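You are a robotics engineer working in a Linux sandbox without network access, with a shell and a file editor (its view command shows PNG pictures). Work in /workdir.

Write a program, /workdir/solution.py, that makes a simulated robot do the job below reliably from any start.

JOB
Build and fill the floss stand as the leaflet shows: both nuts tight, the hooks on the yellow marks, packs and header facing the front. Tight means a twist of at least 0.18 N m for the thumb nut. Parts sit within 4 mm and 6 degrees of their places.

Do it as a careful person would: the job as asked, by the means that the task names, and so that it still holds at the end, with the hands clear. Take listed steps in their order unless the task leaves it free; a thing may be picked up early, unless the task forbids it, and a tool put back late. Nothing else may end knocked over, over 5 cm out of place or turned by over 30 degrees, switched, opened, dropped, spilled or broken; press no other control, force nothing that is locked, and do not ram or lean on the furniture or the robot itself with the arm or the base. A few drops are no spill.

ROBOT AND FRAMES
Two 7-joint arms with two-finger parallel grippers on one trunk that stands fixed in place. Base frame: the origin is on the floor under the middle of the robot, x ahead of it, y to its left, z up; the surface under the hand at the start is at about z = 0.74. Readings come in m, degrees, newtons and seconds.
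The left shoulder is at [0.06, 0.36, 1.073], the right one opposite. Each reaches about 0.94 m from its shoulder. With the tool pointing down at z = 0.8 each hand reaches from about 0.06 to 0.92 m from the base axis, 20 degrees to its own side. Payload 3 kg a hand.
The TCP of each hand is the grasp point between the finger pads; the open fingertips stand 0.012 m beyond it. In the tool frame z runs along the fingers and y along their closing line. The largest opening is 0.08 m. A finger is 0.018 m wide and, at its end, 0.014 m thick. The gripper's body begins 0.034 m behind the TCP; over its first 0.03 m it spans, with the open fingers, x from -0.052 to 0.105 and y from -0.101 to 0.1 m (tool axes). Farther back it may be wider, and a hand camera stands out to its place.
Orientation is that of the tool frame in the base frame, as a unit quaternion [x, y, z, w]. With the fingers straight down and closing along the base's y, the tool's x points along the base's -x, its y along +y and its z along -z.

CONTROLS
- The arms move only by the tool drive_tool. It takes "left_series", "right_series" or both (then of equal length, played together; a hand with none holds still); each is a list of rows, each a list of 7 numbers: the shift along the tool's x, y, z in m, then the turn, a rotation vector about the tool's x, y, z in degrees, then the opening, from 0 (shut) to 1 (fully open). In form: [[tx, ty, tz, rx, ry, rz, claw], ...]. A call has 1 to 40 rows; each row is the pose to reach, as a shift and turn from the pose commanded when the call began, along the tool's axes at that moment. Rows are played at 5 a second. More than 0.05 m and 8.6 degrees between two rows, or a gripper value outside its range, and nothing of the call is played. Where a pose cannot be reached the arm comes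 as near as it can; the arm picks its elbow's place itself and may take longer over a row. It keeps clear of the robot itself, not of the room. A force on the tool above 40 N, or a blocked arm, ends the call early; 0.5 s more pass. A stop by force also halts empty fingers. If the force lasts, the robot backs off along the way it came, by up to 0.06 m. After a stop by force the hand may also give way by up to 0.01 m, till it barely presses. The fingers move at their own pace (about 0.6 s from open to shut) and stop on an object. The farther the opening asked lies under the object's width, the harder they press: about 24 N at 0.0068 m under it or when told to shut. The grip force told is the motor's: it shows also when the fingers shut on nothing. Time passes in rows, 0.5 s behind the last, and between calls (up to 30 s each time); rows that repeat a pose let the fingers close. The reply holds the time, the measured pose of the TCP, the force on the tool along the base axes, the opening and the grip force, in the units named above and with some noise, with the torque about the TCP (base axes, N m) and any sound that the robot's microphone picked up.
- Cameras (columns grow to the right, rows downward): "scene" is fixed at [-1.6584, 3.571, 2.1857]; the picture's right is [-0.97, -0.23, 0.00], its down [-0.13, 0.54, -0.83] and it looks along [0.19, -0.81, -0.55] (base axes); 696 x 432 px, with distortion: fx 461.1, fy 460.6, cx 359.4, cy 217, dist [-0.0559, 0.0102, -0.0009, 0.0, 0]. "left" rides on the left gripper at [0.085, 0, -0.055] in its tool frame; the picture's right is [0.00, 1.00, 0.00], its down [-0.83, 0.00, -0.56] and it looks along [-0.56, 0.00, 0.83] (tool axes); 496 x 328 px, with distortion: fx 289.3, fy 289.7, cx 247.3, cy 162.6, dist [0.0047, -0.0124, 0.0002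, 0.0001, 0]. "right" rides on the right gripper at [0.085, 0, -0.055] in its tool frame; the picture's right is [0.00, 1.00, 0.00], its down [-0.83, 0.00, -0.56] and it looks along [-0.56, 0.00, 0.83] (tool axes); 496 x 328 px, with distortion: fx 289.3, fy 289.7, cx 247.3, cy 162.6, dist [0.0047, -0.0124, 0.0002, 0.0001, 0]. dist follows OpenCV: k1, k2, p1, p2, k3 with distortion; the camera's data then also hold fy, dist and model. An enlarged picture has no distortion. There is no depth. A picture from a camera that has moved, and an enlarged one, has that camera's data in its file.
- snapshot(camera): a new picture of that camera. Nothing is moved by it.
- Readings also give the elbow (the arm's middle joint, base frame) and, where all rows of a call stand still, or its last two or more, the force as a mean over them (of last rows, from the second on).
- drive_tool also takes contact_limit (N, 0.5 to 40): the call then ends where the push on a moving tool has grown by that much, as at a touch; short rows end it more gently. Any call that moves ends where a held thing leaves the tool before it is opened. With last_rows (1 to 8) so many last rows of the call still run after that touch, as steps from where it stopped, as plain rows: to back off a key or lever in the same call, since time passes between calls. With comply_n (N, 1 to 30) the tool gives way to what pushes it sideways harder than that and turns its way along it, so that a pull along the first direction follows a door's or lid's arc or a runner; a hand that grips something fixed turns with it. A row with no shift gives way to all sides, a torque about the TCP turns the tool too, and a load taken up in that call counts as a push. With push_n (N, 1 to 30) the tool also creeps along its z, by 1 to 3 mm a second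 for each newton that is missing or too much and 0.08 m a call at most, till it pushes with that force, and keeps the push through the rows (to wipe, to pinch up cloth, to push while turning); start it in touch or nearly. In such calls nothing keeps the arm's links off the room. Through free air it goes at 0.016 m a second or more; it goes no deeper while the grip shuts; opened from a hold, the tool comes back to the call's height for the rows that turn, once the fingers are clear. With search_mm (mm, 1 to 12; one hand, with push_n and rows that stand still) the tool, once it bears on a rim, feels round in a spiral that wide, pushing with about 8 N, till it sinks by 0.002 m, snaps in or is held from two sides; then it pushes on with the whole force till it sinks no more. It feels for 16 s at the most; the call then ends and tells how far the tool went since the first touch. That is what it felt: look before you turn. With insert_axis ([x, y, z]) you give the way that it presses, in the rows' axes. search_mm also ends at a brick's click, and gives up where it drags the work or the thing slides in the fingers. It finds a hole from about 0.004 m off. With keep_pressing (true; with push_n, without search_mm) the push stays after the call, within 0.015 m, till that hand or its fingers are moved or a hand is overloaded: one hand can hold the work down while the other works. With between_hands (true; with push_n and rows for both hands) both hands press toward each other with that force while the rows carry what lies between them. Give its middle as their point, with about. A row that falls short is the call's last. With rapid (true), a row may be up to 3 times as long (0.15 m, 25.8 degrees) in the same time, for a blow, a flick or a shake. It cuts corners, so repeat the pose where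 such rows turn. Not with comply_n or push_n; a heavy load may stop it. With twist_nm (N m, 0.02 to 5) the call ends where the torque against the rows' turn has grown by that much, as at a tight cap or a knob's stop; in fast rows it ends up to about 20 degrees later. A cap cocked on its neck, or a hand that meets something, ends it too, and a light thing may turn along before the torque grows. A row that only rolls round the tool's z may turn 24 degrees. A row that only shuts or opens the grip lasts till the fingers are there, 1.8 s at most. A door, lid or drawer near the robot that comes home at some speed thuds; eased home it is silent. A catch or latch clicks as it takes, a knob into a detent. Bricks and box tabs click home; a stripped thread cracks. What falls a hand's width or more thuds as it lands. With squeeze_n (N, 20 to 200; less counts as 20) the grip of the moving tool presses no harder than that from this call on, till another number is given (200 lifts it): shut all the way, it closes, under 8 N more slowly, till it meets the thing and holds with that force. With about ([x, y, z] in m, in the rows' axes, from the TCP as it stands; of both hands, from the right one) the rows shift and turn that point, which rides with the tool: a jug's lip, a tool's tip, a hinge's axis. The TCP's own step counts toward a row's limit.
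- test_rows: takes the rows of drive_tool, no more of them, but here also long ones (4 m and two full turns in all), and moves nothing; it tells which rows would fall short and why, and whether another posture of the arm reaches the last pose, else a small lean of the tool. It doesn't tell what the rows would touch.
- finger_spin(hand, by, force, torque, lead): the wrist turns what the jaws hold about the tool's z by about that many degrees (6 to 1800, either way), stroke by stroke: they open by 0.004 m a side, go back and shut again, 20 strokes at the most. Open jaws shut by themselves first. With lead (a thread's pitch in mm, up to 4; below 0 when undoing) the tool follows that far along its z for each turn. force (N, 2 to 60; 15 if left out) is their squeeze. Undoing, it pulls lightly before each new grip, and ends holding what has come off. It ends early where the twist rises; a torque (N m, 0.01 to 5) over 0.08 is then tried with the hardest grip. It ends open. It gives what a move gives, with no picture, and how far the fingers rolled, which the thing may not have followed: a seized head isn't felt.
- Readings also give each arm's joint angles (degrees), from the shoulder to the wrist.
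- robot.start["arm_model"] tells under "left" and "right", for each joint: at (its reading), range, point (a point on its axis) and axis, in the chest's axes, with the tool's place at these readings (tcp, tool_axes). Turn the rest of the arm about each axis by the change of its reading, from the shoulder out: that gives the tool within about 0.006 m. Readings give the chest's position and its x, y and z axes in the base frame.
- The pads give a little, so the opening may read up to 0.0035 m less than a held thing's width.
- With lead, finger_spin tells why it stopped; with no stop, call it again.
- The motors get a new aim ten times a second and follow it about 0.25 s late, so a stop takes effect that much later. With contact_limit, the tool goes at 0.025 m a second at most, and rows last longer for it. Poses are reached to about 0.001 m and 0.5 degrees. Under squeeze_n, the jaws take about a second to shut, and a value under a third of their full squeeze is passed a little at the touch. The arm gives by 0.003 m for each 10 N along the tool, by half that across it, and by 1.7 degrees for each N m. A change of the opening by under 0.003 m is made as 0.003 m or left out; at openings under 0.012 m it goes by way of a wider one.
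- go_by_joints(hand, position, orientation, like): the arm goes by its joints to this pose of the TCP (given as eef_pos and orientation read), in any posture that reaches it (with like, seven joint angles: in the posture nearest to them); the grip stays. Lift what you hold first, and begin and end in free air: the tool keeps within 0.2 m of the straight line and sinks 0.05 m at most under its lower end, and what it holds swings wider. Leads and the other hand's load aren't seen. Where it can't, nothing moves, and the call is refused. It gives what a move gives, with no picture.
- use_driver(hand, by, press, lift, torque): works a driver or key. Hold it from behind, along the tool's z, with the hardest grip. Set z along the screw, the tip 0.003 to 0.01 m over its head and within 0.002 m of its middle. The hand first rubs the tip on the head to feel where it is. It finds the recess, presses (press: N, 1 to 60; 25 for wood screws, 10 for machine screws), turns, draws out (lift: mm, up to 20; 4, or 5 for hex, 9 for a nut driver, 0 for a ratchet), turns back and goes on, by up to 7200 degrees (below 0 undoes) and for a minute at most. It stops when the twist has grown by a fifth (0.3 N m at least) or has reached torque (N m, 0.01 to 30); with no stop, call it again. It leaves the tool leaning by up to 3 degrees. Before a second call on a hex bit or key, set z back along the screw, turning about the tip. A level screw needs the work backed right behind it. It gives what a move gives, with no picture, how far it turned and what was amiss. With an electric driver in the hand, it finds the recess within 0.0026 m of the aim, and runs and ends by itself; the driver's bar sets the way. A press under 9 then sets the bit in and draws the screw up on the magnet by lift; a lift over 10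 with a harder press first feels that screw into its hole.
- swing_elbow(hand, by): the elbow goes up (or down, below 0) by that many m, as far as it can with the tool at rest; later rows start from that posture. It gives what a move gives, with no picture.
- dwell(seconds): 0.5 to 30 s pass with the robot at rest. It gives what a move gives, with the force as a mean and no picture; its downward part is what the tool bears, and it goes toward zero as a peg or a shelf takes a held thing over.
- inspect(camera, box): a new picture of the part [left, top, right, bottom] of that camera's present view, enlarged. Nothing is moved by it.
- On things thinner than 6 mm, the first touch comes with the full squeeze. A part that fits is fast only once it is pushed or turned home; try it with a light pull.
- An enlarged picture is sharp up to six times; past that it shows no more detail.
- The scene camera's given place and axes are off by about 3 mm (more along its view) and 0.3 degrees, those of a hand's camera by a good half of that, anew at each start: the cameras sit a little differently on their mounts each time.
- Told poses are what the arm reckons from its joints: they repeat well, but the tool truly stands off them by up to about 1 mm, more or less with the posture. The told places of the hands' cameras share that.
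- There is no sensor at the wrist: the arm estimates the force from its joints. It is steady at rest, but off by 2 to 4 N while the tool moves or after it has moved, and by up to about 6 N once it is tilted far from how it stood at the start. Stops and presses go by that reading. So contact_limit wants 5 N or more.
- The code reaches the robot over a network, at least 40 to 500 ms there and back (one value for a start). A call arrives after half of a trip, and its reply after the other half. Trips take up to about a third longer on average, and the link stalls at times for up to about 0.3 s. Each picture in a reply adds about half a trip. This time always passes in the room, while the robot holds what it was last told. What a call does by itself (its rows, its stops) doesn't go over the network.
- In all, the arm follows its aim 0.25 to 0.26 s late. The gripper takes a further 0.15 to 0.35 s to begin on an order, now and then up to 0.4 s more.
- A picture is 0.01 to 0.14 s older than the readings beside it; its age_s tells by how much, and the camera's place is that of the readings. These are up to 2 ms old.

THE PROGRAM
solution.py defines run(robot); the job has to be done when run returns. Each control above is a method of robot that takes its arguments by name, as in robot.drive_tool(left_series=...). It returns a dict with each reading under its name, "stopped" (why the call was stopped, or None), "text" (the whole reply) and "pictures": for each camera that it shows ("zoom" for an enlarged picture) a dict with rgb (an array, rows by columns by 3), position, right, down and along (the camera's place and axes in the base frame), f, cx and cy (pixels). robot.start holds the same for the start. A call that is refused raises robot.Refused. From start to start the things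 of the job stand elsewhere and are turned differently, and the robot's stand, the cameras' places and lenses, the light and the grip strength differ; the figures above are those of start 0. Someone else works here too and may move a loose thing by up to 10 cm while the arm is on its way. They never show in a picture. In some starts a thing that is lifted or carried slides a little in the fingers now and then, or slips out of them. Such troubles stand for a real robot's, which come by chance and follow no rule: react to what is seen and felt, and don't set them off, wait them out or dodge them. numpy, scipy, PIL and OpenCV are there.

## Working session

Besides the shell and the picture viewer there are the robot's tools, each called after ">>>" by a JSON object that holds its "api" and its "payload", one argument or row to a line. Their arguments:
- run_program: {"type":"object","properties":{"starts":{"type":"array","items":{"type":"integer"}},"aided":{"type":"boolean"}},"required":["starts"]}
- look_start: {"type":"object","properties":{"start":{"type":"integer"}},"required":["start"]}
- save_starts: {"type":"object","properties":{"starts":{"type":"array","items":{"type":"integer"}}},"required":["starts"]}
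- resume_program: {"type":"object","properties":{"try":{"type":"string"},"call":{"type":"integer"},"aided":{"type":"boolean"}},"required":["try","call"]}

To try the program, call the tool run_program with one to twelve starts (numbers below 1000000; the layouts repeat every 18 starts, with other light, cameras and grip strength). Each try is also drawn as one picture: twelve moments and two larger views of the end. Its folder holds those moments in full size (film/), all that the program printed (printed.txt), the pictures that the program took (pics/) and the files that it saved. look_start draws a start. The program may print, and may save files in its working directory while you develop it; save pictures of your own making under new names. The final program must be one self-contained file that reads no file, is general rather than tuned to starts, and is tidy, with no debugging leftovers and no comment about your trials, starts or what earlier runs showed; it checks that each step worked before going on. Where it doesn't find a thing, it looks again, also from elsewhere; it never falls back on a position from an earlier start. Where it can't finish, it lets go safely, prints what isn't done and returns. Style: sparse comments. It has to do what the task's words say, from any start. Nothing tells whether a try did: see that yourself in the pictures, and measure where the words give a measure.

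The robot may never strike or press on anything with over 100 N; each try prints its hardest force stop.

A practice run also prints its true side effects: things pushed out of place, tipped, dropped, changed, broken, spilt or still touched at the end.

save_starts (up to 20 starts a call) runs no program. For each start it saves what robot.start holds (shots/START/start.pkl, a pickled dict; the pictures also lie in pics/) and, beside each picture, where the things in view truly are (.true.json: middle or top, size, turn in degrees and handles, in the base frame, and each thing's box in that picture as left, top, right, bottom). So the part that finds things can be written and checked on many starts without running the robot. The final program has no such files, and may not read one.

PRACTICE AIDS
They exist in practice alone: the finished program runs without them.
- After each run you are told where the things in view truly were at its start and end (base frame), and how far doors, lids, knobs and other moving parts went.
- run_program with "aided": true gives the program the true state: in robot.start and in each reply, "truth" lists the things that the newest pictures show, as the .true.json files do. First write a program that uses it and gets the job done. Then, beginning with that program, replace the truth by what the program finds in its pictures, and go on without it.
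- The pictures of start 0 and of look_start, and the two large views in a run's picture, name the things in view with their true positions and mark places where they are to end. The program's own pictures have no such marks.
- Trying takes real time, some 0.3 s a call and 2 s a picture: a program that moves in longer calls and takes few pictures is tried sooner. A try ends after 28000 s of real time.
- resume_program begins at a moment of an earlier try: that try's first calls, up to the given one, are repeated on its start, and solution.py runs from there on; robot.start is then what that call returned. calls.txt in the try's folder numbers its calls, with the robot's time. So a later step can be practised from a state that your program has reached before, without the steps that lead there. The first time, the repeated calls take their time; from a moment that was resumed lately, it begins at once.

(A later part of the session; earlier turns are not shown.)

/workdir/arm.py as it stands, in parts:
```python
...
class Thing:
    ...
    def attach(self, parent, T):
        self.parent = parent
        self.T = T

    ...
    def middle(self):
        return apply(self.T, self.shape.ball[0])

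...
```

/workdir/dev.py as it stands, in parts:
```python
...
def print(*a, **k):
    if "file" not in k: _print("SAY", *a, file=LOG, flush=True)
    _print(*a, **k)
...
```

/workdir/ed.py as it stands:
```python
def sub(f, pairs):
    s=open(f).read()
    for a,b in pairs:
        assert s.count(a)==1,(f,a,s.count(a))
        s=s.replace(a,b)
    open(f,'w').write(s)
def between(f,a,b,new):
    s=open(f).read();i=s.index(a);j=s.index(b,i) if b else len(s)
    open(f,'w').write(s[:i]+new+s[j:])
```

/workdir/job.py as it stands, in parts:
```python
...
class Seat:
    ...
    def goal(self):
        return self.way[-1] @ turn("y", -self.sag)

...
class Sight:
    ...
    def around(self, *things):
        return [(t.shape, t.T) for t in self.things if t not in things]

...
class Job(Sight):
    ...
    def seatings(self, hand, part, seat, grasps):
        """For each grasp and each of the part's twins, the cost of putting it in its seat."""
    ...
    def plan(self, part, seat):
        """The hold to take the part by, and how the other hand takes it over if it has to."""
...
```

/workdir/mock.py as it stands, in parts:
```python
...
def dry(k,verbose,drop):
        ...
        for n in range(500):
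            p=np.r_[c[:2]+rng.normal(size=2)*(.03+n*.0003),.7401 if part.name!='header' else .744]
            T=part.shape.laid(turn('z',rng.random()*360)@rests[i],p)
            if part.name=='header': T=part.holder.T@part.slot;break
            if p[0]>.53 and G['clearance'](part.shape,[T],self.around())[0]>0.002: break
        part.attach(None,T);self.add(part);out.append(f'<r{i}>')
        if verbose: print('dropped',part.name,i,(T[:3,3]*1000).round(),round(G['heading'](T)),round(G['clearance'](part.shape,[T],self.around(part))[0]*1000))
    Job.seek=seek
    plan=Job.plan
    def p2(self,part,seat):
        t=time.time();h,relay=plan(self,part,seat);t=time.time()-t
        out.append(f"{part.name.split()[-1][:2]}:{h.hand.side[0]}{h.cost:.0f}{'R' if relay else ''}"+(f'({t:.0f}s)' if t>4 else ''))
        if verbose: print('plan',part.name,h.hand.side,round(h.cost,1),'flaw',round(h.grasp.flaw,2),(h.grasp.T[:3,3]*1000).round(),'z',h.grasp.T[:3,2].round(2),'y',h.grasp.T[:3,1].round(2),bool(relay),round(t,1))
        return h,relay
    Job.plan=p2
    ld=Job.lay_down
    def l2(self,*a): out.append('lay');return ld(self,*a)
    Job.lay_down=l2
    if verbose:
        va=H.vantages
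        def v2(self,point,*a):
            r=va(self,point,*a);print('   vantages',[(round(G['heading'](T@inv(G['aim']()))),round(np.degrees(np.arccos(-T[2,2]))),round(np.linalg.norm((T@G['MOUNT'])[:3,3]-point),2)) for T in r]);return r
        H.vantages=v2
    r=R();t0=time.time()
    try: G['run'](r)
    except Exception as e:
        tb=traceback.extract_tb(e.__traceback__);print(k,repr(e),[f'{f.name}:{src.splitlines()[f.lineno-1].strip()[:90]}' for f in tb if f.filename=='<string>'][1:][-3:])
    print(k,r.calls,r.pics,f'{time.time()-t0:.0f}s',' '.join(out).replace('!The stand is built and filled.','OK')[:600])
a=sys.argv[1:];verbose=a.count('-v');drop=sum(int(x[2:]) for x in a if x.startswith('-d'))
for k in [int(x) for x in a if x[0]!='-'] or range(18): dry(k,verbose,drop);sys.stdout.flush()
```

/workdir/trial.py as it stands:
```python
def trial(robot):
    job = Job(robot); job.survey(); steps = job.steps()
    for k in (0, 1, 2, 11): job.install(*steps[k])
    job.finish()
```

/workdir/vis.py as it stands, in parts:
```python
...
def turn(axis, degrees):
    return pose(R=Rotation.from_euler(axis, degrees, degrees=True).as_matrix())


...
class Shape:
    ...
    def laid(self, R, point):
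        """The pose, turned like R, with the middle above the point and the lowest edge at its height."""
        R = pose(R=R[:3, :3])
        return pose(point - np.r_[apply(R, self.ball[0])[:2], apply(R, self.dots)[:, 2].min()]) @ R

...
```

```bash
cd /workdir && python3 - <<'EOF'
from ed import *
sub('mock.py',[('''    plan=Job.plan
''','''    plan=Job.plan
    inst=Job.install
    def i2(self,part,seat):
        name=part.name.split()[-1]
        if name in STAT:
            keep=part.parent,part.T
            for _ in range(STAT[name]):
                part.attach(*keep);a,b=part.middle(),seat.goal[:3,3]
                if name=='nut' and b[1]<0 and rng.random()<.5: b=np.array([.6,-.06,0])
                c=a+(b-a)*rng.random();i=rng.integers(len(part.kind.rests)) if name!='post' else 0
                for n in range(500):
                    R=turn('z',rng.random()*360 if name!='bar' else rng.normal()*20)@part.kind.rests[i]
                    p=np.r_[c[:2]+rng.normal(size=2)*(.015+n*.0002)+(R[:2,2]*.07 if name=='post' else 0),.7401+.008*rng.integers(2)]
                    T=part.shape.laid(R,p);gap=G['clearance'](part.shape,[T],self.around(part))[0]
                    if p[0]>.53 and gap>0 and (p[2]<.745 or gap<.001): break
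                part.attach(None,T);t=time.time()
                try:
                    h,relay=plan(self,part,seat)
                    res='relay' if relay else 'direct' if self.seatings(h.hand,part,seat,[h.grasp]).min()<np.inf else 'table'
                    res+=f' {h.cost:.0f} t{h.grasp.thickness:.0f}'
                except G['Trouble']: res='NONE'
                print('STAT',k,name,i,(part.middle()*1000).round(),round(np.degrees(np.arctan2(*(T[1::-1,2] if name=='post' else T[1::-1,1])))),res,f'{time.time()-t:.0f}s')
            part.attach(*keep)
        return inst(self,part,seat)
    Job.install=i2
'''),("a=sys.argv[1:];","a=sys.argv[1:];STAT={x[2:].split('=')[0]:int(x.split('=')[1]) for x in a if x.startswith('-s')};")])
EOF
export OMP_NUM_THREADS=1 OPENBLAS_NUM_THREADS=1; S="-spost=3 -sbar=2 -snut=2 -shook=2 -spack=2"; (timeout 570 python3 mock.py $S 0 2 4 > v/m1.txt 2>&1 &) ; timeout 570 python3 mock.py $S 1 3 5 > v/m2.txt 2>&1; sleep 3; cat v/m1.txt v/m2.txt | grep -v STAT | cut -c1-200; cat v/m1.txt v/m2.txt | grep STAT | sed 's/\[.*\]//' | awk '{k=$3" r"$4; c[k]=c[k]" "substr($6,1,1)$7"/"$NF} END{for(k in c) print k":"c[k]}' | sort;  grep -h NONE v/m1.txt v/m2.txt
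```

```text
0 187 74 67s po:l4 po:l1 ba:l3 nu:l2 nu:l1 lay nu:r3 ho:r5 ho:l5 ho:l4 pa:r7 pa:r7 pa:r7 he:r3 OK
2 186 74 83s po:l5 po:l1 ba:r2 nu:l5 nu:l4 lay nu:r3 ho:l7 ho:l5 ho:l4 pa:l6 pa:r7 pa:r7 he:r2 OK
1 185 74 76s po:l5 po:l1 ba:l2 nu:l3 nu:l8 lay nu:r3 ho:l7 ho:l5 ho:l4 pa:r6 pa:r6 pa:r6 he:r5 OK
3 186 74 56s po:l5 po:l1 ba:r3 nu:l4 nu:l3 lay nu:r3 ho:l7 ho:l5 ho:l4 pa:r6 pa:r7 pa:r7 he:r1 OK
5 185 74 74s po:l5 po:l1 ba:r2 nu:l2 nu:l1 lay nu:r3 ho:l7 ho:l5 ho:l4 pa:r6 pa:r6 pa:r6 he:r6 OK
bar r0: d3/0s d4/0s
bar r1: d6/1s d6/1s d3/2s d6/1s d6/1s d6/1s d4/2s d3/2s
hook r0: N0s/0s d6/0s r7/3s d13/2s r4/6s d15/3s N0s/0s d6/0s N0s/0s
hook r1: d7/1s r5/6s N1s/1s N1s/1s d8/1s r3/3s
hook r2: d5/0s d3/0s d12/0s N0s/0s d6/1s d10/1s d3/0s d5/0s
hook r3: d4/1s d4/1s r6/4s d4/1s d4/1s
hook r4: r4/6s r3/6s
nut r0: t10/3s d2/1s t4/1s N2s/2s t3/1s N3s/3s
nut r1: N1s/1s t2/1s N1s/1s N1s/1s N1s/1s t2/1s N1s/1s N1s/1s
nut r2: r6/4s N1s/1s t4/1s r5/2s r9/2s N1s/1s
pack r0: r13/2s r7/3s d10/1s N1s/1s r5/3s d15/3s r6/3s d12/2s r5/4s r7/3s N1s/1s r5/3s N1s/1s d8/1s r5/3s r6/2s r5/3s
pack r1: r7/4s N1s/1s N1s/1s r7/4s r8/4s N1s/1s N1s/1s N1s/1s N1s/1s N1s/1s N1s/1s N1s/1s N1s/1s
post r0: d6/1s d6/2s r6/4s d5/1s d5/2s d4/1s d5/2s d6/2s N1s/1s r3/4s r13/3s r6/4s N1s/1s d6/2s r12/3s d6/1s r9/3s N1s/1s d6/2s d8/1s d6/2s d7/1s d4/1s r8/4s r5/7s r5/3s r11/3s d6/1s r7/3s r5/4s
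STAT 0 nut 1 [781. -60. 762.] -60 NONE 1s
STAT 0 hook 0 [743.  59. 760.] 170 NONE 0s
STAT 0 pack 1 [ 677. -184.  748.] -64 NONE 1s
STAT 0 pack 1 [ 667. -183.  748.] 95 NONE 1s
STAT 2 post 0 [956. 187. 748.] 14 NONE 1s
STAT 2 nut 2 [830. 234. 748.] -166 NONE 1s
STAT 2 pack 0 [734.  58. 748.] -128 NONE 1s
STAT 2 pack 1 [725. -12. 748.] 168 NONE 1s
STAT 2 pack 1 [ 723. -108.  748.] 178 NONE 1s
STAT 1 post 0 [874.  95. 748.] -80 NONE 1s
STAT 1 post 0 [773. 288. 748.] 113 NONE 1s
STAT 1 nut 2 [813. -81. 748.] -109 NONE 1s
STAT 1 nut 0 [893. 216. 748.] 40 NONE 2s
STAT 1 hook 1 [748. -10. 760.] 9 NONE 1s
STAT 1 hook 2 [744. 131. 768.] 136 NONE 0s
STAT 1 pack 1 [757. -33. 748.] -32 NONE 1s
STAT 1 pack 1 [ 725. -102.  748.] 158 NONE 1s
STAT 3 nut 1 [774. 219. 754.] 146 NONE 1s
STAT 3 nut 1 [818.  67. 754.] 132 NONE 1s
STAT 3 nut 1 [781. 191. 754.] 106 NONE 1s
STAT 3 hook 0 [762. 113. 760.] -167 NONE 0s
STAT 3 pack 0 [714. -15. 748.] 24 NONE 1s
STAT 3 pack 1 [ 626. -172.  748.] -50 NONE 1s
STAT 3 pack 0 [ 718. -130.  748.] -23 NONE 1s
STAT 5 nut 0 [775. 238. 748.] -38 NONE 3s
STAT 5 nut 1 [787. 287. 754.] 1 NONE 1s
STAT 5 nut 1 [787. 279. 754.] 12 NONE 1s
STAT 5 hook 1 [714.  89. 760.] -34 NONE 1s
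STAT 5 hook 0 [764.  44. 760.] 32 NONE 0s
STAT 5 pack 1 [ 723. -193.  748.] -72 NONE 1s
STAT 5 pack 1 [ 741. -198.  748.] -84 NONE 1s
STAT 5 pack 1 [ 732. -188.  740.] 99 NONE 1s
```

```bash
cd /workdir && ls && cat build.sh && wc -l vis.py parts.py arm.py job.py dev.py mock.py trial.py
```

```text
arm.py
body.py
build.sh
bundle.py
dev.py
dims.py
ed.py
fing.py
job.py
kin.py
lib0.py
m2.py
mock.py
mockall.sh
mont.py
old
parts.py
pics
runs
seg.sh
shots
solution.py
start0
t_find.py
t_ik.py
trial.py
v
vis.py
#!/bin/bash
# build.sh [dev [trial.py]]
cd /workdir
cat vis.py parts.py arm.py job.py > solution.py
if [ "$1" = dev ]; then cat dev.py $2 >> solution.py; fi
python3 -c "import ast;ast.parse(open('solution.py').read())" && wc -l solution.py
  445 vis.py
  162 parts.py
  338 arm.py
  498 job.py
  108 dev.py
  126 mock.py
    4 trial.py
 1681 total
```

```bash
cd /workdir && cat job.py
```

```text
YAWS = np.arange(-48, 49, 4)
FLAT = (4, 4, 0, 0, 0, 3)
NUT_TORQUE = 0.25
ATTEMPTS = 9
Hold = namedtuple("Hold", "cost hand grasp")
Relay = namedtuple("Relay", "grasp T")


class Seat:
    """Where a part goes: its way in on the frame, and the spots (things with points) that it is lined up with."""

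    def __init__(self, frame, way, spots, field, force, press=4, sag=0, threaded=False):
        self.frame, self.local, self.spots, self.field = frame, np.array(way), spots, field
        self.force, self.press, self.sag, self.threaded = force, press, sag, threaded

    @property
    def way(self):
        return self.frame.T @ self.local

    @property
    def goal(self):
        return self.way[-1] @ turn("y", -self.sag)

    def miss(self, part, T):
        """How far (mm at its middle, degrees) a pose of the part is from its place."""
        middle = pose(part.shape.ball[0])
        return min((apart(T @ twin @ middle, self.goal @ middle) for twin in part.kind.twins), key=sum)

    def way_out(self, part):
        """Poses that free the part where it is caught on the way in, else none."""
        way = self.way
        for k in range(len(way) - 1, 0, -1):
            points = np.linspace(way[k, :3, 3], way[k - 1, :3, 3], 30)[:-3]
            point = min(points, key=lambda point: np.linalg.norm(point - part.at()))
            if np.linalg.norm(point - part.at()) < 6 * MM and part.T[:3, 2] @ way[k, :3, 2] > 0.96:
                return [pose(T[:3, 3] - point) @ part.T for T in way[k - 1::-1]]
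        return []


def cheapest(holds):
    return min(holds, key=lambda hold: hold.cost, default=Hold(np.inf, None, None))


def span(part):
    """The width (mm) of a picture that shows the whole part."""
    return 3.4 * part.shape.ball[1] / MM


class Sight:
    """What is known of the things on the table, and the looks that keep it true."""

    def __init__(self, robot):
        self.things = []
        self.hands = self.left, self.right = Hand(robot, "left", self.things), Hand(robot, "right", self.things)
        self.left.other, self.right.other = self.right, self.left

    def add(self, thing):
        self.things.append(thing)
        return thing

    def around(self, *things):
        return [(t.shape, t.T) for t in self.things if t not in things]

    def nearer(self, point):
        return self.left if point[1] > 0 else self.right

    def spot(self, hand, outlook, wanted):
        """Poses of upright things, each given by name, shape, ranges of x and y, turns and number."""
        found = {}
        for x, y, z in ((0, 0, 0), (0, 70, 30), (0, -70, 30), (70, 0, 0), (-60, 0, 0)):
            hand.visit(shift(x, y, z) @ outlook)
            view = hand.photo()
            for name, shape, xs, ys, yaws, count in wanted:
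                if name not in found:
                    fits = [fit(shape, T, [view], FLAT) for score, T in search(shape, view, TABLE_Z, xs, ys, yaws, count) if score > 0.2]
                    if sum(quality > 0.4 for _, quality in fits) == count:
                        found[name] = [T for T, _ in fits]
            missing = [name for name, *_ in wanted if name not in found]
            if not missing:
                return [T for name, *_ in wanted for T in found[name]]
        raise Trouble("not found: " + ", ".join(missing))

    def survey(self):
        left, right = self.hands
        outlooks = [pose((0.555, 0.28 * hand.sign, 1.135)) @ aim() for hand in self.hands]
        for hand, outlook in zip(self.hands, outlooks):
            hand.open(FULL_OPENING)
            hand.travel(outlook)
            hand.calibrate()
        block, rail, *nuts = self.spot(left, outlooks[0], [
            ("post block", POST_BLOCK, (.7, 1.02), (0, .42), YAWS, 1),
            ("hook holder", HOOK_HOLDER, (.52, .85), (.15, .47), YAWS, 1),
            ("nuts", NUT, (.55, 1.05), (.1, .56), [0], 2)])
        rack, slot = self.spot(right, outlooks[1], [
            ("pack holder", PACK_HOLDER, (.52, .86), (-.47, -.17), YAWS, 1),
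            ("header", Shape().add(HEADER_HOLDER).add(HEADER, HEADER_SLOT), (.66, 1.02), (-.47, -.07), YAWS, 1)])
        self.posts = self.fill(Thing("post block", POST_BLOCK, block), [POST_KIND] * 2, POST_SLOTS)
        self.hooks = self.fill(Thing("hook holder", HOOK_HOLDER, rail), [HOOK_KIND] * 3, HOOK_SLOTS)
        self.header, = self.fill(Thing("header holder", HEADER_HOLDER, slot), [HEADER_KIND], [HEADER_SLOT])
        self.nuts = [self.add(Part(NUT_KIND, T)) for T in sorted(nuts, key=lambda T: np.linalg.norm(T[:3, 3] - left.shoulder))]
        rack = Thing("pack holder", PACK_HOLDER, rack)
        view, = right.views(rack.at(z=60), 340, heading(rack.T), 18, 0.3)
        slots = max(permutations(PACK_SLOTS), key=lambda slots: sum(
            view.tint(kind.shape, rack.T @ slot) for kind, slot in zip(PACK_KINDS, slots)))
        self.packs = self.fill(rack, PACK_KINDS, slots)
        base, bar = self.spot(right, pose((0.52, -0.03, 1.12)) @ aim(0, -5), [
            ("base", BASE, (.66, .87), (-.1, .1), YAWS / 2, 1),
            ("bar", BAR, (.5, .72), (-.22, .2), YAWS / 2, 1)])
        self.base, self.bar = self.add(Thing("base", BASE, base)), self.add(Part(BAR_KIND, bar))

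    def fill(self, holder, kinds, slots):
        self.add(holder)
        return [self.add(Part(kind, holder.T @ slot, holder)) for kind, slot in zip(kinds, slots)]

    def refine(self, thing, views, sigma, frame=None, least=0.5):
        T, quality = fit(thing.shape, thing.T, views, sigma, frame, self.around(thing))
        if quality >= least:
            thing.T = T
        return quality >= least

    def track(self, hand, thing):
        """Finds a holder or the base anew, as it may have been moved."""
        x, y, _ = thing.at()
        for yaw, pitch in ((0, 0), (-25, 15), (25, 15)):
            view, = hand.views(thing.middle(), None, hand.bearing(thing.at()) + yaw, pitch, 0.42)
            for _, T in search(thing.shape, view, TABLE_Z, both(0.13, x), both(0.13, y), heading(thing.T) + YAWS / 2, 3):
                T, quality = fit(thing.shape, T, [view], FLAT)
                if quality > 0.6 and view.tint(thing.shape, T) > 0.4:
                    thing.T = T
                    return
        raise Trouble(f"the {thing.name} is not to be found")

    def glance(self, part):
        """Tells whether the part is still about where it was seen, and measures it anew."""
        hand, holder, point = self.nearer(part.middle()), part.holder, part.middle()
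        if not holder or part.parent is not holder:
            return self.refine(part, hand.views(point, span(part) + 80, hand.bearing(point), 0, 0.26), FLAT, pose(point))
        for _ in range(2):
            views = hand.views(part.middle(), 330, heading(holder.T), 18, 0.28)
            if self.refine(holder, views, FLAT):
                return self.refine(part, views, (1, 2.5, .5, .6, 1.2, 1.5), least=0.4)
            self.track(hand, holder)
        return False

    def rank(self, part, poses, views):
        """The poses fitted to the pictures, with their scores, the best first."""
        shape, others, ranked = part.shape, self.around(), []
        for T in poses:
            T, quality = fit(shape, T, views, (4, 4, 5, 8, 8, 5), pose(apply(T, shape.ball[0])), others)
            gap = min(clearance(shape, [T], others)[0], apply(T, shape.dots)[:, 2].min() - TABLE_Z)
            ranked.append((np.sqrt(quality * likeness(shape, T, views, others)) / (1 + (gap / (10 * MM)) ** 4), T))
        return sorted(ranked, key=lambda item: -item[0])

    def stereo(self, point, field, yaw, pitch, distance):
        hand = self.nearer(point)
        views = hand.views(point, field, hand.bearing(point) + yaw, pitch, distance, both(260 * distance))
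        for view in views:
            view.ignore(self.around())
        return views

    def seek(self, part, seat):
        """Finds a part that fell or was moved, however it lies, in ever wider circles."""
        if part in self.things:
            self.things.remove(part)
        kind, shape, last = part.kind, part.shape, part.middle()
        hints = [*seat.way[1:], *([part.holder.T @ part.slot] if part.holder else [])]
        grid = np.array([*product(range(-160, 161, 5), range(-160, 161, 5), (1, 14, 28))]) * MM
        ring = [(0.16 * np.cos(a), 0.16 * np.sin(a), 0, -10) for a in np.radians([180, 90, -90, 0, 135, -135, 45, -45])]
        for x, y, yaw, pitch in ((0, 0, 0, -10), (0, 0, 45, 10), (0, 0, -45, 10), *ring):
            point = np.r_[np.clip(last[:2] + (x, y), (0.58, -0.5), (0.9, 0.5)), TABLE_Z]
            with suppress(Trouble):
                views = self.stereo(point + 0.03 * UP, 500, yaw, pitch, 0.38)
                poses = [shape.laid(R, point) for R in kind.lies]
                ranked = self.rank(part, hunt(shape, poses, views, grid, 20) + hints, views)
                for _ in range(2):
                    if not ranked or ranked[0][0] < 0.3:
                        break
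                    middle = apply(ranked[0][1], shape.ball[0])
                    near = [np.linalg.norm(apply(T, shape.ball[0]) - middle) < shape.ball[1] for _, T in ranked]
                    poses = [T for (_, T), close in zip(ranked, near) if close][:8]
                    score, T = self.rank(part, poses, self.stereo(middle, span(part) + 30, yaw, pitch + 10, 0.27))[0]
                    if score > 0.45:
                        height = apply(T, shape.dots)[:, 2].min() - TABLE_Z
                        part.attach(None, pose(-height * UP) @ T if height < 4 * MM else T)
                        return self.add(part)
                    ranked = [item for item, close in zip(ranked, near) if not close]
        raise Trouble(f"the {part.name} is not to be found")

    def register(self, view, point, part, target=None):
        """Shifts the view's camera so that the stand, and most of all the target, appear where they are taken to be."""
        stand = Shape()
        for thing in self.things:
            if thing is not part and thing.root() is self.base:
                stand.add(thing.shape, thing.T)
        seen, quality = fit(stand, np.eye(4), [view], (3, 3, 3, .1, .1, .1), pose(point), [(part.shape, part.T)])
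        view.T = inv(seen) @ view.T
        if target:
            seen, _ = fit(target.shape, target.T, [view], (.7, .7, .7, 0, 0, 0), pose(point), self.around(target), wide=False)
            view.T = target.T @ inv(seen) @ view.T
        return quality > 0.4

    def observe(self, hand, seat, whim):
        """Pictures of the held part at its seat from two sides; none if the stand is not in its place."""
        eye, part, views = hand.other, hand.held, []
        spots = [(target, target.at(*point)) for target, point in seat.spots]
        subjects = [(thing, thing.dots(point, seat.field * MM / 2)) for target, point in spots for thing in (target, part)]
        for vantage in eye.vantages(np.mean([point for _, point in spots], axis=0), subjects, whim):
            eye.visit(vantage)
            for target, point in spots:
                views.append(eye.photo(point, seat.field))
                if not self.register(views[-1], point, part, target):
                    return []
        return views

    def confirm(self, part, seat, eye=None):
        """Tells whether the part sits in its place on the stand."""
        point, field = apply(seat.goal, part.shape.ball[0]), span(part) + 70
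        for yaw in (0, 30, -30):
            view, = [eye.photo(point, field)] if eye and not yaw else self.nearer(point).views(point, field, yaw, 30, 0.34)
            if self.register(view, point, part):
                frame = pose(point, view.T[:3, :3])
                T, quality = fit(part.shape, seat.goal, [view], (3, 3, 0.5, 2, 2, 2), frame, self.around(part))
                if quality > 0.4 and (seat.miss(part, T) < ((1.8, 20) if seat.threaded else (3.5, 5.5))).all():
                    part.attach(seat.frame, seat.goal)
                    return True
        return False


class Job(Sight):
    def __init__(self, robot):
        super().__init__(robot)
        self.robot, self.random = robot, np.random.default_rng(0)

    def steps(self):
        """The leaflet's steps: each part with its seat."""
        base, bar, posts, hooks = self.base, self.bar, self.posts, self.hooks
        steps = [(post, Seat(base, [shift(0, y, z) for z in (60, 8)], [(base, (0, y, 58))], 140, 10))
                 for post, y in zip(posts, both(125))]
        steps += [(bar, Seat(base, [shift(z=189), shift(z=148)], [(post, (0, 0, 172)) for post in posts], 140, 10))]
        steps += [(nut, Seat(bar, [shift(0, y, z) for z in (41, 20)], [(post, (0, 0, 172))], 100, 5, -2, threaded=True))
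                  for nut, post, y in zip(self.nuts, posts[::-1], (125, -125))]
        steps += [(hook, Seat(bar, [shift(0, y, 52), shift(0, y, 20)], [(bar, (-20, y, 35))], 170, 6, sag=DROOP))
                  for hook, y in zip(hooks, (-75, 0, 75))]
        hanging = turn("y", DROOP) @ shift(z=4) @ turn("y", -6.8) @ shift(z=-104)
        wire = [shift(*point) @ hanging for point in (WIRE_TIP - (13, 0, 0), WIRE_TIP, WIRE_BEND, (-44, 0, WIRE_Z), (-44, 0, WIRE_Z - 2))]
        steps += [(pack, Seat(hook, wire, [(hook, (-70, 0, -10))], 170, 5, 0)) for pack, hook in zip(self.packs, hooks[::-1])]
        return steps + [(self.header, Seat(bar, [shift(z=49.5), shift(z=23.5)], [(bar, (0, 0, 45))], 220, 25))]

    def way_up(self, part, seat, lean=np.eye(4)):
        """The poses that get a gripped part clear of where it rests."""
        T = part.T @ lean
        return seat.way_out(part) or [pose((T[:3, 2] if T[2, 2] > 0.94 else UP) * part.kind.lift * MM) @ T]

    def picks(self, part, seat, grasps):
        """All ways to get hold of the part."""
        if part.parent in self.hands:
            return [Hold(0, part.parent, Grasp(inv(part.local), part.parent.thickness))]
        ends = {id(g.lean): [self.way_up(part, seat, g.lean)[-1], part.T @ g.lean] for g in grasps}
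        ways = np.array([ends[id(g.lean)] for g in grasps])
        return [Hold(cost + grasp.flaw, hand, grasp) for hand in self.hands
                for cost, grasp in zip(hand.effort(part, grasps, ways), grasps) if cost < np.inf]

    def seatings(self, hand, part, seat, grasps):
        """For each grasp and each of the part's twins, the cost of putting it in its seat."""
        grasps = [grasp._replace(T=twin @ grasp.T) for grasp in grasps for twin in part.kind.twins]
        costs = np.full(len(grasps), np.inf)
        fit_for = [k for k, g in enumerate(grasps) if not seat.threaded or g.T[2, 2] < -0.995 and g.T[2, 3] > 14.5 * MM]
        if fit_for:
            costs[fit_for] = hand.effort(part, [grasps[k] for k in fit_for], seat.way)
        return costs.reshape(-1, len(part.kind.twins))

    def varied(self, holds, count):
        return sorted(holds, key=lambda hold: hold.cost + 4 * self.random.random())[:count]

    def plan(self, part, seat):
        """The hold to take the part by, and how the other hand takes it over if it has to."""
        for grasps in (part.kind.usual, part.kind.grasps):
            picks, direct = self.picks(part, seat, grasps), []
            for hand in self.hands:
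                own = self.varied([hold for hold in picks if hold.hand is hand], 150)
                costs = self.seatings(hand, part, seat, [hold.grasp for hold in own]).min(1)
                direct += [hold._replace(cost=hold.cost + cost) for hold, cost in zip(own, costs)]
            direct = cheapest(direct)
            if direct.cost < 12:
                return direct, None
            if picks and seat.threaded and part.T[2, 2] > 0.95:
                return cheapest(picks), None
        if not picks:
            raise Trouble(f"the {part.name} cannot be reached")
        return self.relay(part, seat, picks, direct.cost - 4) or (direct if direct.cost < np.inf else cheapest(picks), None)

    def relay(self, part, seat, picks, most):
        """The best hold from which the other hand can take the part for its seat, and where they meet."""
        kind, pairs = part.kind, []
        for giver in {hold.hand for hold in picks}:
            orbits = kind.grasps[::len(kind.twins)]
            costs = self.seatings(giver.other, part, seat, orbits).min(1)
            seatings = self.varied([Hold(cost + g.flaw, giver.other, g) for cost, g in zip(costs, orbits) if cost < np.inf], 200 // len(kind.twins))
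            seatings = [hold._replace(grasp=hold.grasp._replace(T=twin @ hold.grasp.T)) for hold in seatings for twin in kind.twins]
            for pick in self.varied([hold for hold in picks if hold.hand is giver], 25):
                fingers = hand_shape(round(pick.grasp.thickness), PLAY)
                for thickness in {hold.grasp.thickness for hold in seatings}:
                    some = [hold for hold in seatings if hold.grasp.thickness == thickness]
                    tools = np.array([hold.grasp.T for hold in some])
                    gaps = np.min([clearance(hand_shape(round(thickness), PLAY), tools @ shift(z=-a), [(fingers, pick.grasp.T @ shift(z=-b))])
                                   for a, b in ((0, 0), (25, 0), (0, 25))], axis=0)
                    pairs += [(pick.cost + hold.cost + 6 * np.exp(-gap / (4 * MM)), pick, hold) for hold, gap in zip(some, gaps) if gap > 2 * MM]
        spots = self.random.uniform((0.45, -0.05, 0.98), (0.62, 0.05, 1.12), (1500, 3))
        meetings = np.array([*map(pose, spots, Rotation.random(len(spots), random_state=self.random).as_matrix())]) @ pose(-part.shape.ball[0])
        best = None
        for cost, pick, hold in sorted(pairs, key=lambda pair: pair[0])[:15]:
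            good = np.ones(len(meetings), bool)
            for _, hand, grasp in (pick, hold):
                z = (meetings @ grasp.T)[:, :3, 2]
                good &= (z[:, 0] > -0.2) & (hand.sign * z[:, 1] < -0.2) & (z[:, 2] < 0.2)
            if good.any() and cost < most:
                poses = meetings[good][:60]
                costs = cost + sum(hand.effort(part, [grasp] * len(poses), poses[:, None]) for _, hand, grasp in (pick, hold))
                eye = np.tile((hold.grasp.T @ shift(z=-50) @ MOUNT)[:3, 3], (len(part.shape.dots), 1))
                costs += 8 * hand_shape(round(pick.grasp.thickness)).hides(pick.grasp.T, part.shape.dots, eye).mean()
                if costs.min() < most:
                    most, best = costs.min(), (pick, Relay(hold.grasp, poses[costs.argmin()]))
        return best

    def reach(self, hand, part, grasp):
        """Brings the open fingers round the part, guided by the hand's own camera."""
        hand.thickness = grasp.thickness
        hand.open(grasp.thickness + PLAY + 2 * apart(grasp.lean @ grasp.T, grasp.T)[0])
        hand.visit(part.T @ grasp.lean @ grasp.T @ shift(z=-50))
        point = (part.T @ grasp.T)[:3, 3]
        point += unit(part.middle() - point) * min(np.linalg.norm(part.middle() - point), 20 * MM)
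        sigma = (2.5, 2.5, 2.5, 1.5, 1.5, 1.5) if part.parent in self.hands else (2, 2, .4, .5, .5, 1.2)
        if not self.refine(part, [hand.photo(point, np.clip(span(part), 80, 190))], sigma, pose(point), 0.35):
            raise Trouble(f"the {part.name} is not where it was")
        goal = part.T @ grasp.lean @ grasp.T
        hand.go(goal @ shift(z=-32))
        if hand.feel(goal, step=0.005, force=10):
            raise Trouble(f"the fingers met something at the {part.name}")
        hand.settle(goal)

    def grip(self, hand, part, grasp):
        self.reach(hand, part, grasp)
        hand.open(0)
        if not -2.5 < hand.width - grasp.thickness < 1.5:
            raise Trouble(f"the {part.name} was not gripped")
        part.attach(hand, hand.T @ inv(grasp.T))

    def take(self, hand, part, grasp, seat):
        hand.other.park()
        self.grip(hand, part, grasp)
        if hand.feel(*(T @ grasp.T for T in self.way_up(part, seat)), force=30, step=0.005):
            hand.release(part.T)
            raise Trouble(f"the {part.name} is stuck")

    def hand_over(self, giver, relay):
        part, taker = giver.held, giver.other
        taker.park()
        giver.travel(relay.T @ inv(part.local))
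        self.grip(taker, part, relay.grasp)
        giver.release()
        giver.park()

    def lay_down(self, hand, side=0.0):
        """Puts the held part on a free spot in the middle of the table, or toward one side."""
        part, middle = hand.held, np.array([0.6, 0.06 * side, TABLE_Z])
        points = sorted((np.array([x, y, TABLE_Z]) for x in np.arange(0.56, 0.86, 0.02) for y in np.arange(-0.44, 0.45, 0.02)),
                        key=lambda point: np.linalg.norm(point - middle))
        for rest, margin in product([*part.kind.rests, np.eye(4)], (35 * MM, 10 * MM)):
            turns = [turn("z", yaw) @ rest @ twin for yaw in range(0, 360, 30) for twin in part.kind.twins[::3]]
            poses = np.array([part.shape.laid(R, point) for point in points[:150:3] for R in turns])
            poses = poses[clearance(part.shape, poses, self.around(part)) > margin][:300]
            if len(poses):
                grasps = [Grasp(inv(part.local), hand.thickness)] * len(poses)
                costs = hand.effort(part, grasps, np.array([[raised(T, 15), T] for T in poses]))
                costs += 20 * np.linalg.norm(poses[:, :3, 3] - middle, axis=1)
                if costs.min() < 12:
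                    goal = poses[costs.argmin()]
                    hand.other.park()
                    hand.travel(raised(goal, 15) @ inv(part.local))
                    hand.feel(raised(goal, -1.5) @ inv(part.local), force=6)
                    return hand.release(goal)
        raise Trouble(f"there is no room to put the {part.name} down")

    def line_up(self, hand, seat):
        """Carries the held part to the start of its way in; tells whether this hand can seat it."""
        part = hand.held
        costs = self.seatings(hand, part, seat, [Grasp(inv(part.local), hand.thickness)])[0]
        if costs.min() == np.inf:
            return False
        part.local = part.local @ inv(part.kind.twins[costs.argmin()])
        hand.other.park()
        for whim in (0, 0.2, 0.5, 0.7):
            hand.travel(seat.way[0] @ inv(part.local))
            views = self.observe(hand, seat, whim)
            if not views:
                self.track(hand.other, self.base)
                hand.other.park()
            elif any(self.refine(part, views, doubt * np.array([3, 2, 3, .3, 2.5, .3]), hand.T, 0.38) for doubt in (1, 3)):
                if seat.threaded:
                    part.T = pose(part.at()) @ turn("z", heading(part.T))
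                miss = apart(part.T, seat.way[0])
                hand.settle(seat.way[0] @ inv(part.local))
                if (miss < (6, 2.5)).all():
                    return True
        raise Trouble(f"the {part.name} could not be lined up")

    def insert(self, hand, seat):
        part = hand.held
        *way, goal = seat.way
        tools = [T @ inv(part.local) for T in (*way, raised(goal, -seat.press))]
        touched = hand.feel(*tools[1:], force=seat.force, step=0.002 if seat.threaded else 0.004)
        if touched and apart(part.T, goal)[0] > (9 if seat.threaded else 4.5):
            hand.go(*(T @ inv(part.local) for T in self.way_up(part, seat)), step=0.005)
            raise Trouble(f"the {part.name} did not go in")
        if seat.threaded:
            self.tighten(hand, part, seat)
        else:
            hand.release(seat.goal)

    def tighten(self, hand, nut, seat):
        nut.attach(None, seat.goal)
        nut.tight = False
        for _ in range(5):
            stopped = hand.read(self.robot.finger_spin(hand=hand.side, by=1800, force=15, torque=NUT_TORQUE, lead=1.0))
            if stopped:
                nut.tight = "rose to the torque" in stopped
                break
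        hand.opening = hand.width
        hand.go(raised(hand.T, 40))

    def advance(self, part, seat, lost):
        """Takes the part one stage toward its seat; tells whether it is in place."""
        if part.parent not in self.hands:
            if lost or part not in self.things or not self.glance(part):
                self.seek(part, seat)
            if seat.threaded and seat.way_out(part):
                _, hand, grasp = cheapest(self.picks(part, seat, part.kind.usual[:len(part.kind.twins)]))
                hand.other.park()
                self.reach(hand, part, grasp)
                self.tighten(hand, part, seat)
                return part.tight and self.confirm(part, seat)
            if (seat.miss(part, part.T) < (8, 8)).all() and self.confirm(part, seat):
                return True
        (_, hand, grasp), relay = self.plan(part, seat)
        if not hand.held:
            self.take(hand, part, grasp, seat)
        if relay:
            self.hand_over(hand, relay)
            hand = hand.other
        if not self.line_up(hand, seat):
            self.lay_down(hand, np.sign(seat.goal[1, 3]))
            return False
        self.insert(hand, seat)
        if seat.threaded and not part.tight or not self.confirm(part, seat, hand.other):
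            raise Trouble(f"the {part.name} does not sit right")
        return True

    def install(self, part, seat, lost=False):
        for _ in range(ATTEMPTS):
            try:
                if self.advance(part, seat, lost):
                    return
                lost = False
            except (Trouble, self.robot.Refused) as trouble:
                print(f"Trying again: {trouble}")
                lost = not part.holder or part.parent is not part.holder
                self.free_hands()
        raise Trouble(f"the {part.name} could not be put in place")

    def free_hands(self):
        for hand in self.hands:
            with suppress(Trouble, self.robot.Refused):
                if not hand.held:
                    hand.withdraw()

    def finish(self):
        for hand in self.hands:
            with suppress(Trouble, self.robot.Refused):
                if hand.held:
                    self.lay_down(hand)
            with suppress(Trouble, self.robot.Refused):
                hand.park()


def run(robot):
    job, left = Job(robot), None
    try:
        job.survey()
        left = job.steps()
        for part, seat in left[:]:
            job.install(part, seat)
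            left.pop(0)
        print("The stand is built and filled.")
    except (Trouble, robot.Refused) as trouble:
        print(f"Stopped: {trouble}. Not done: " + (", ".join(part.name for part, _ in left) if left else "the whole job"))
    job.finish()
```

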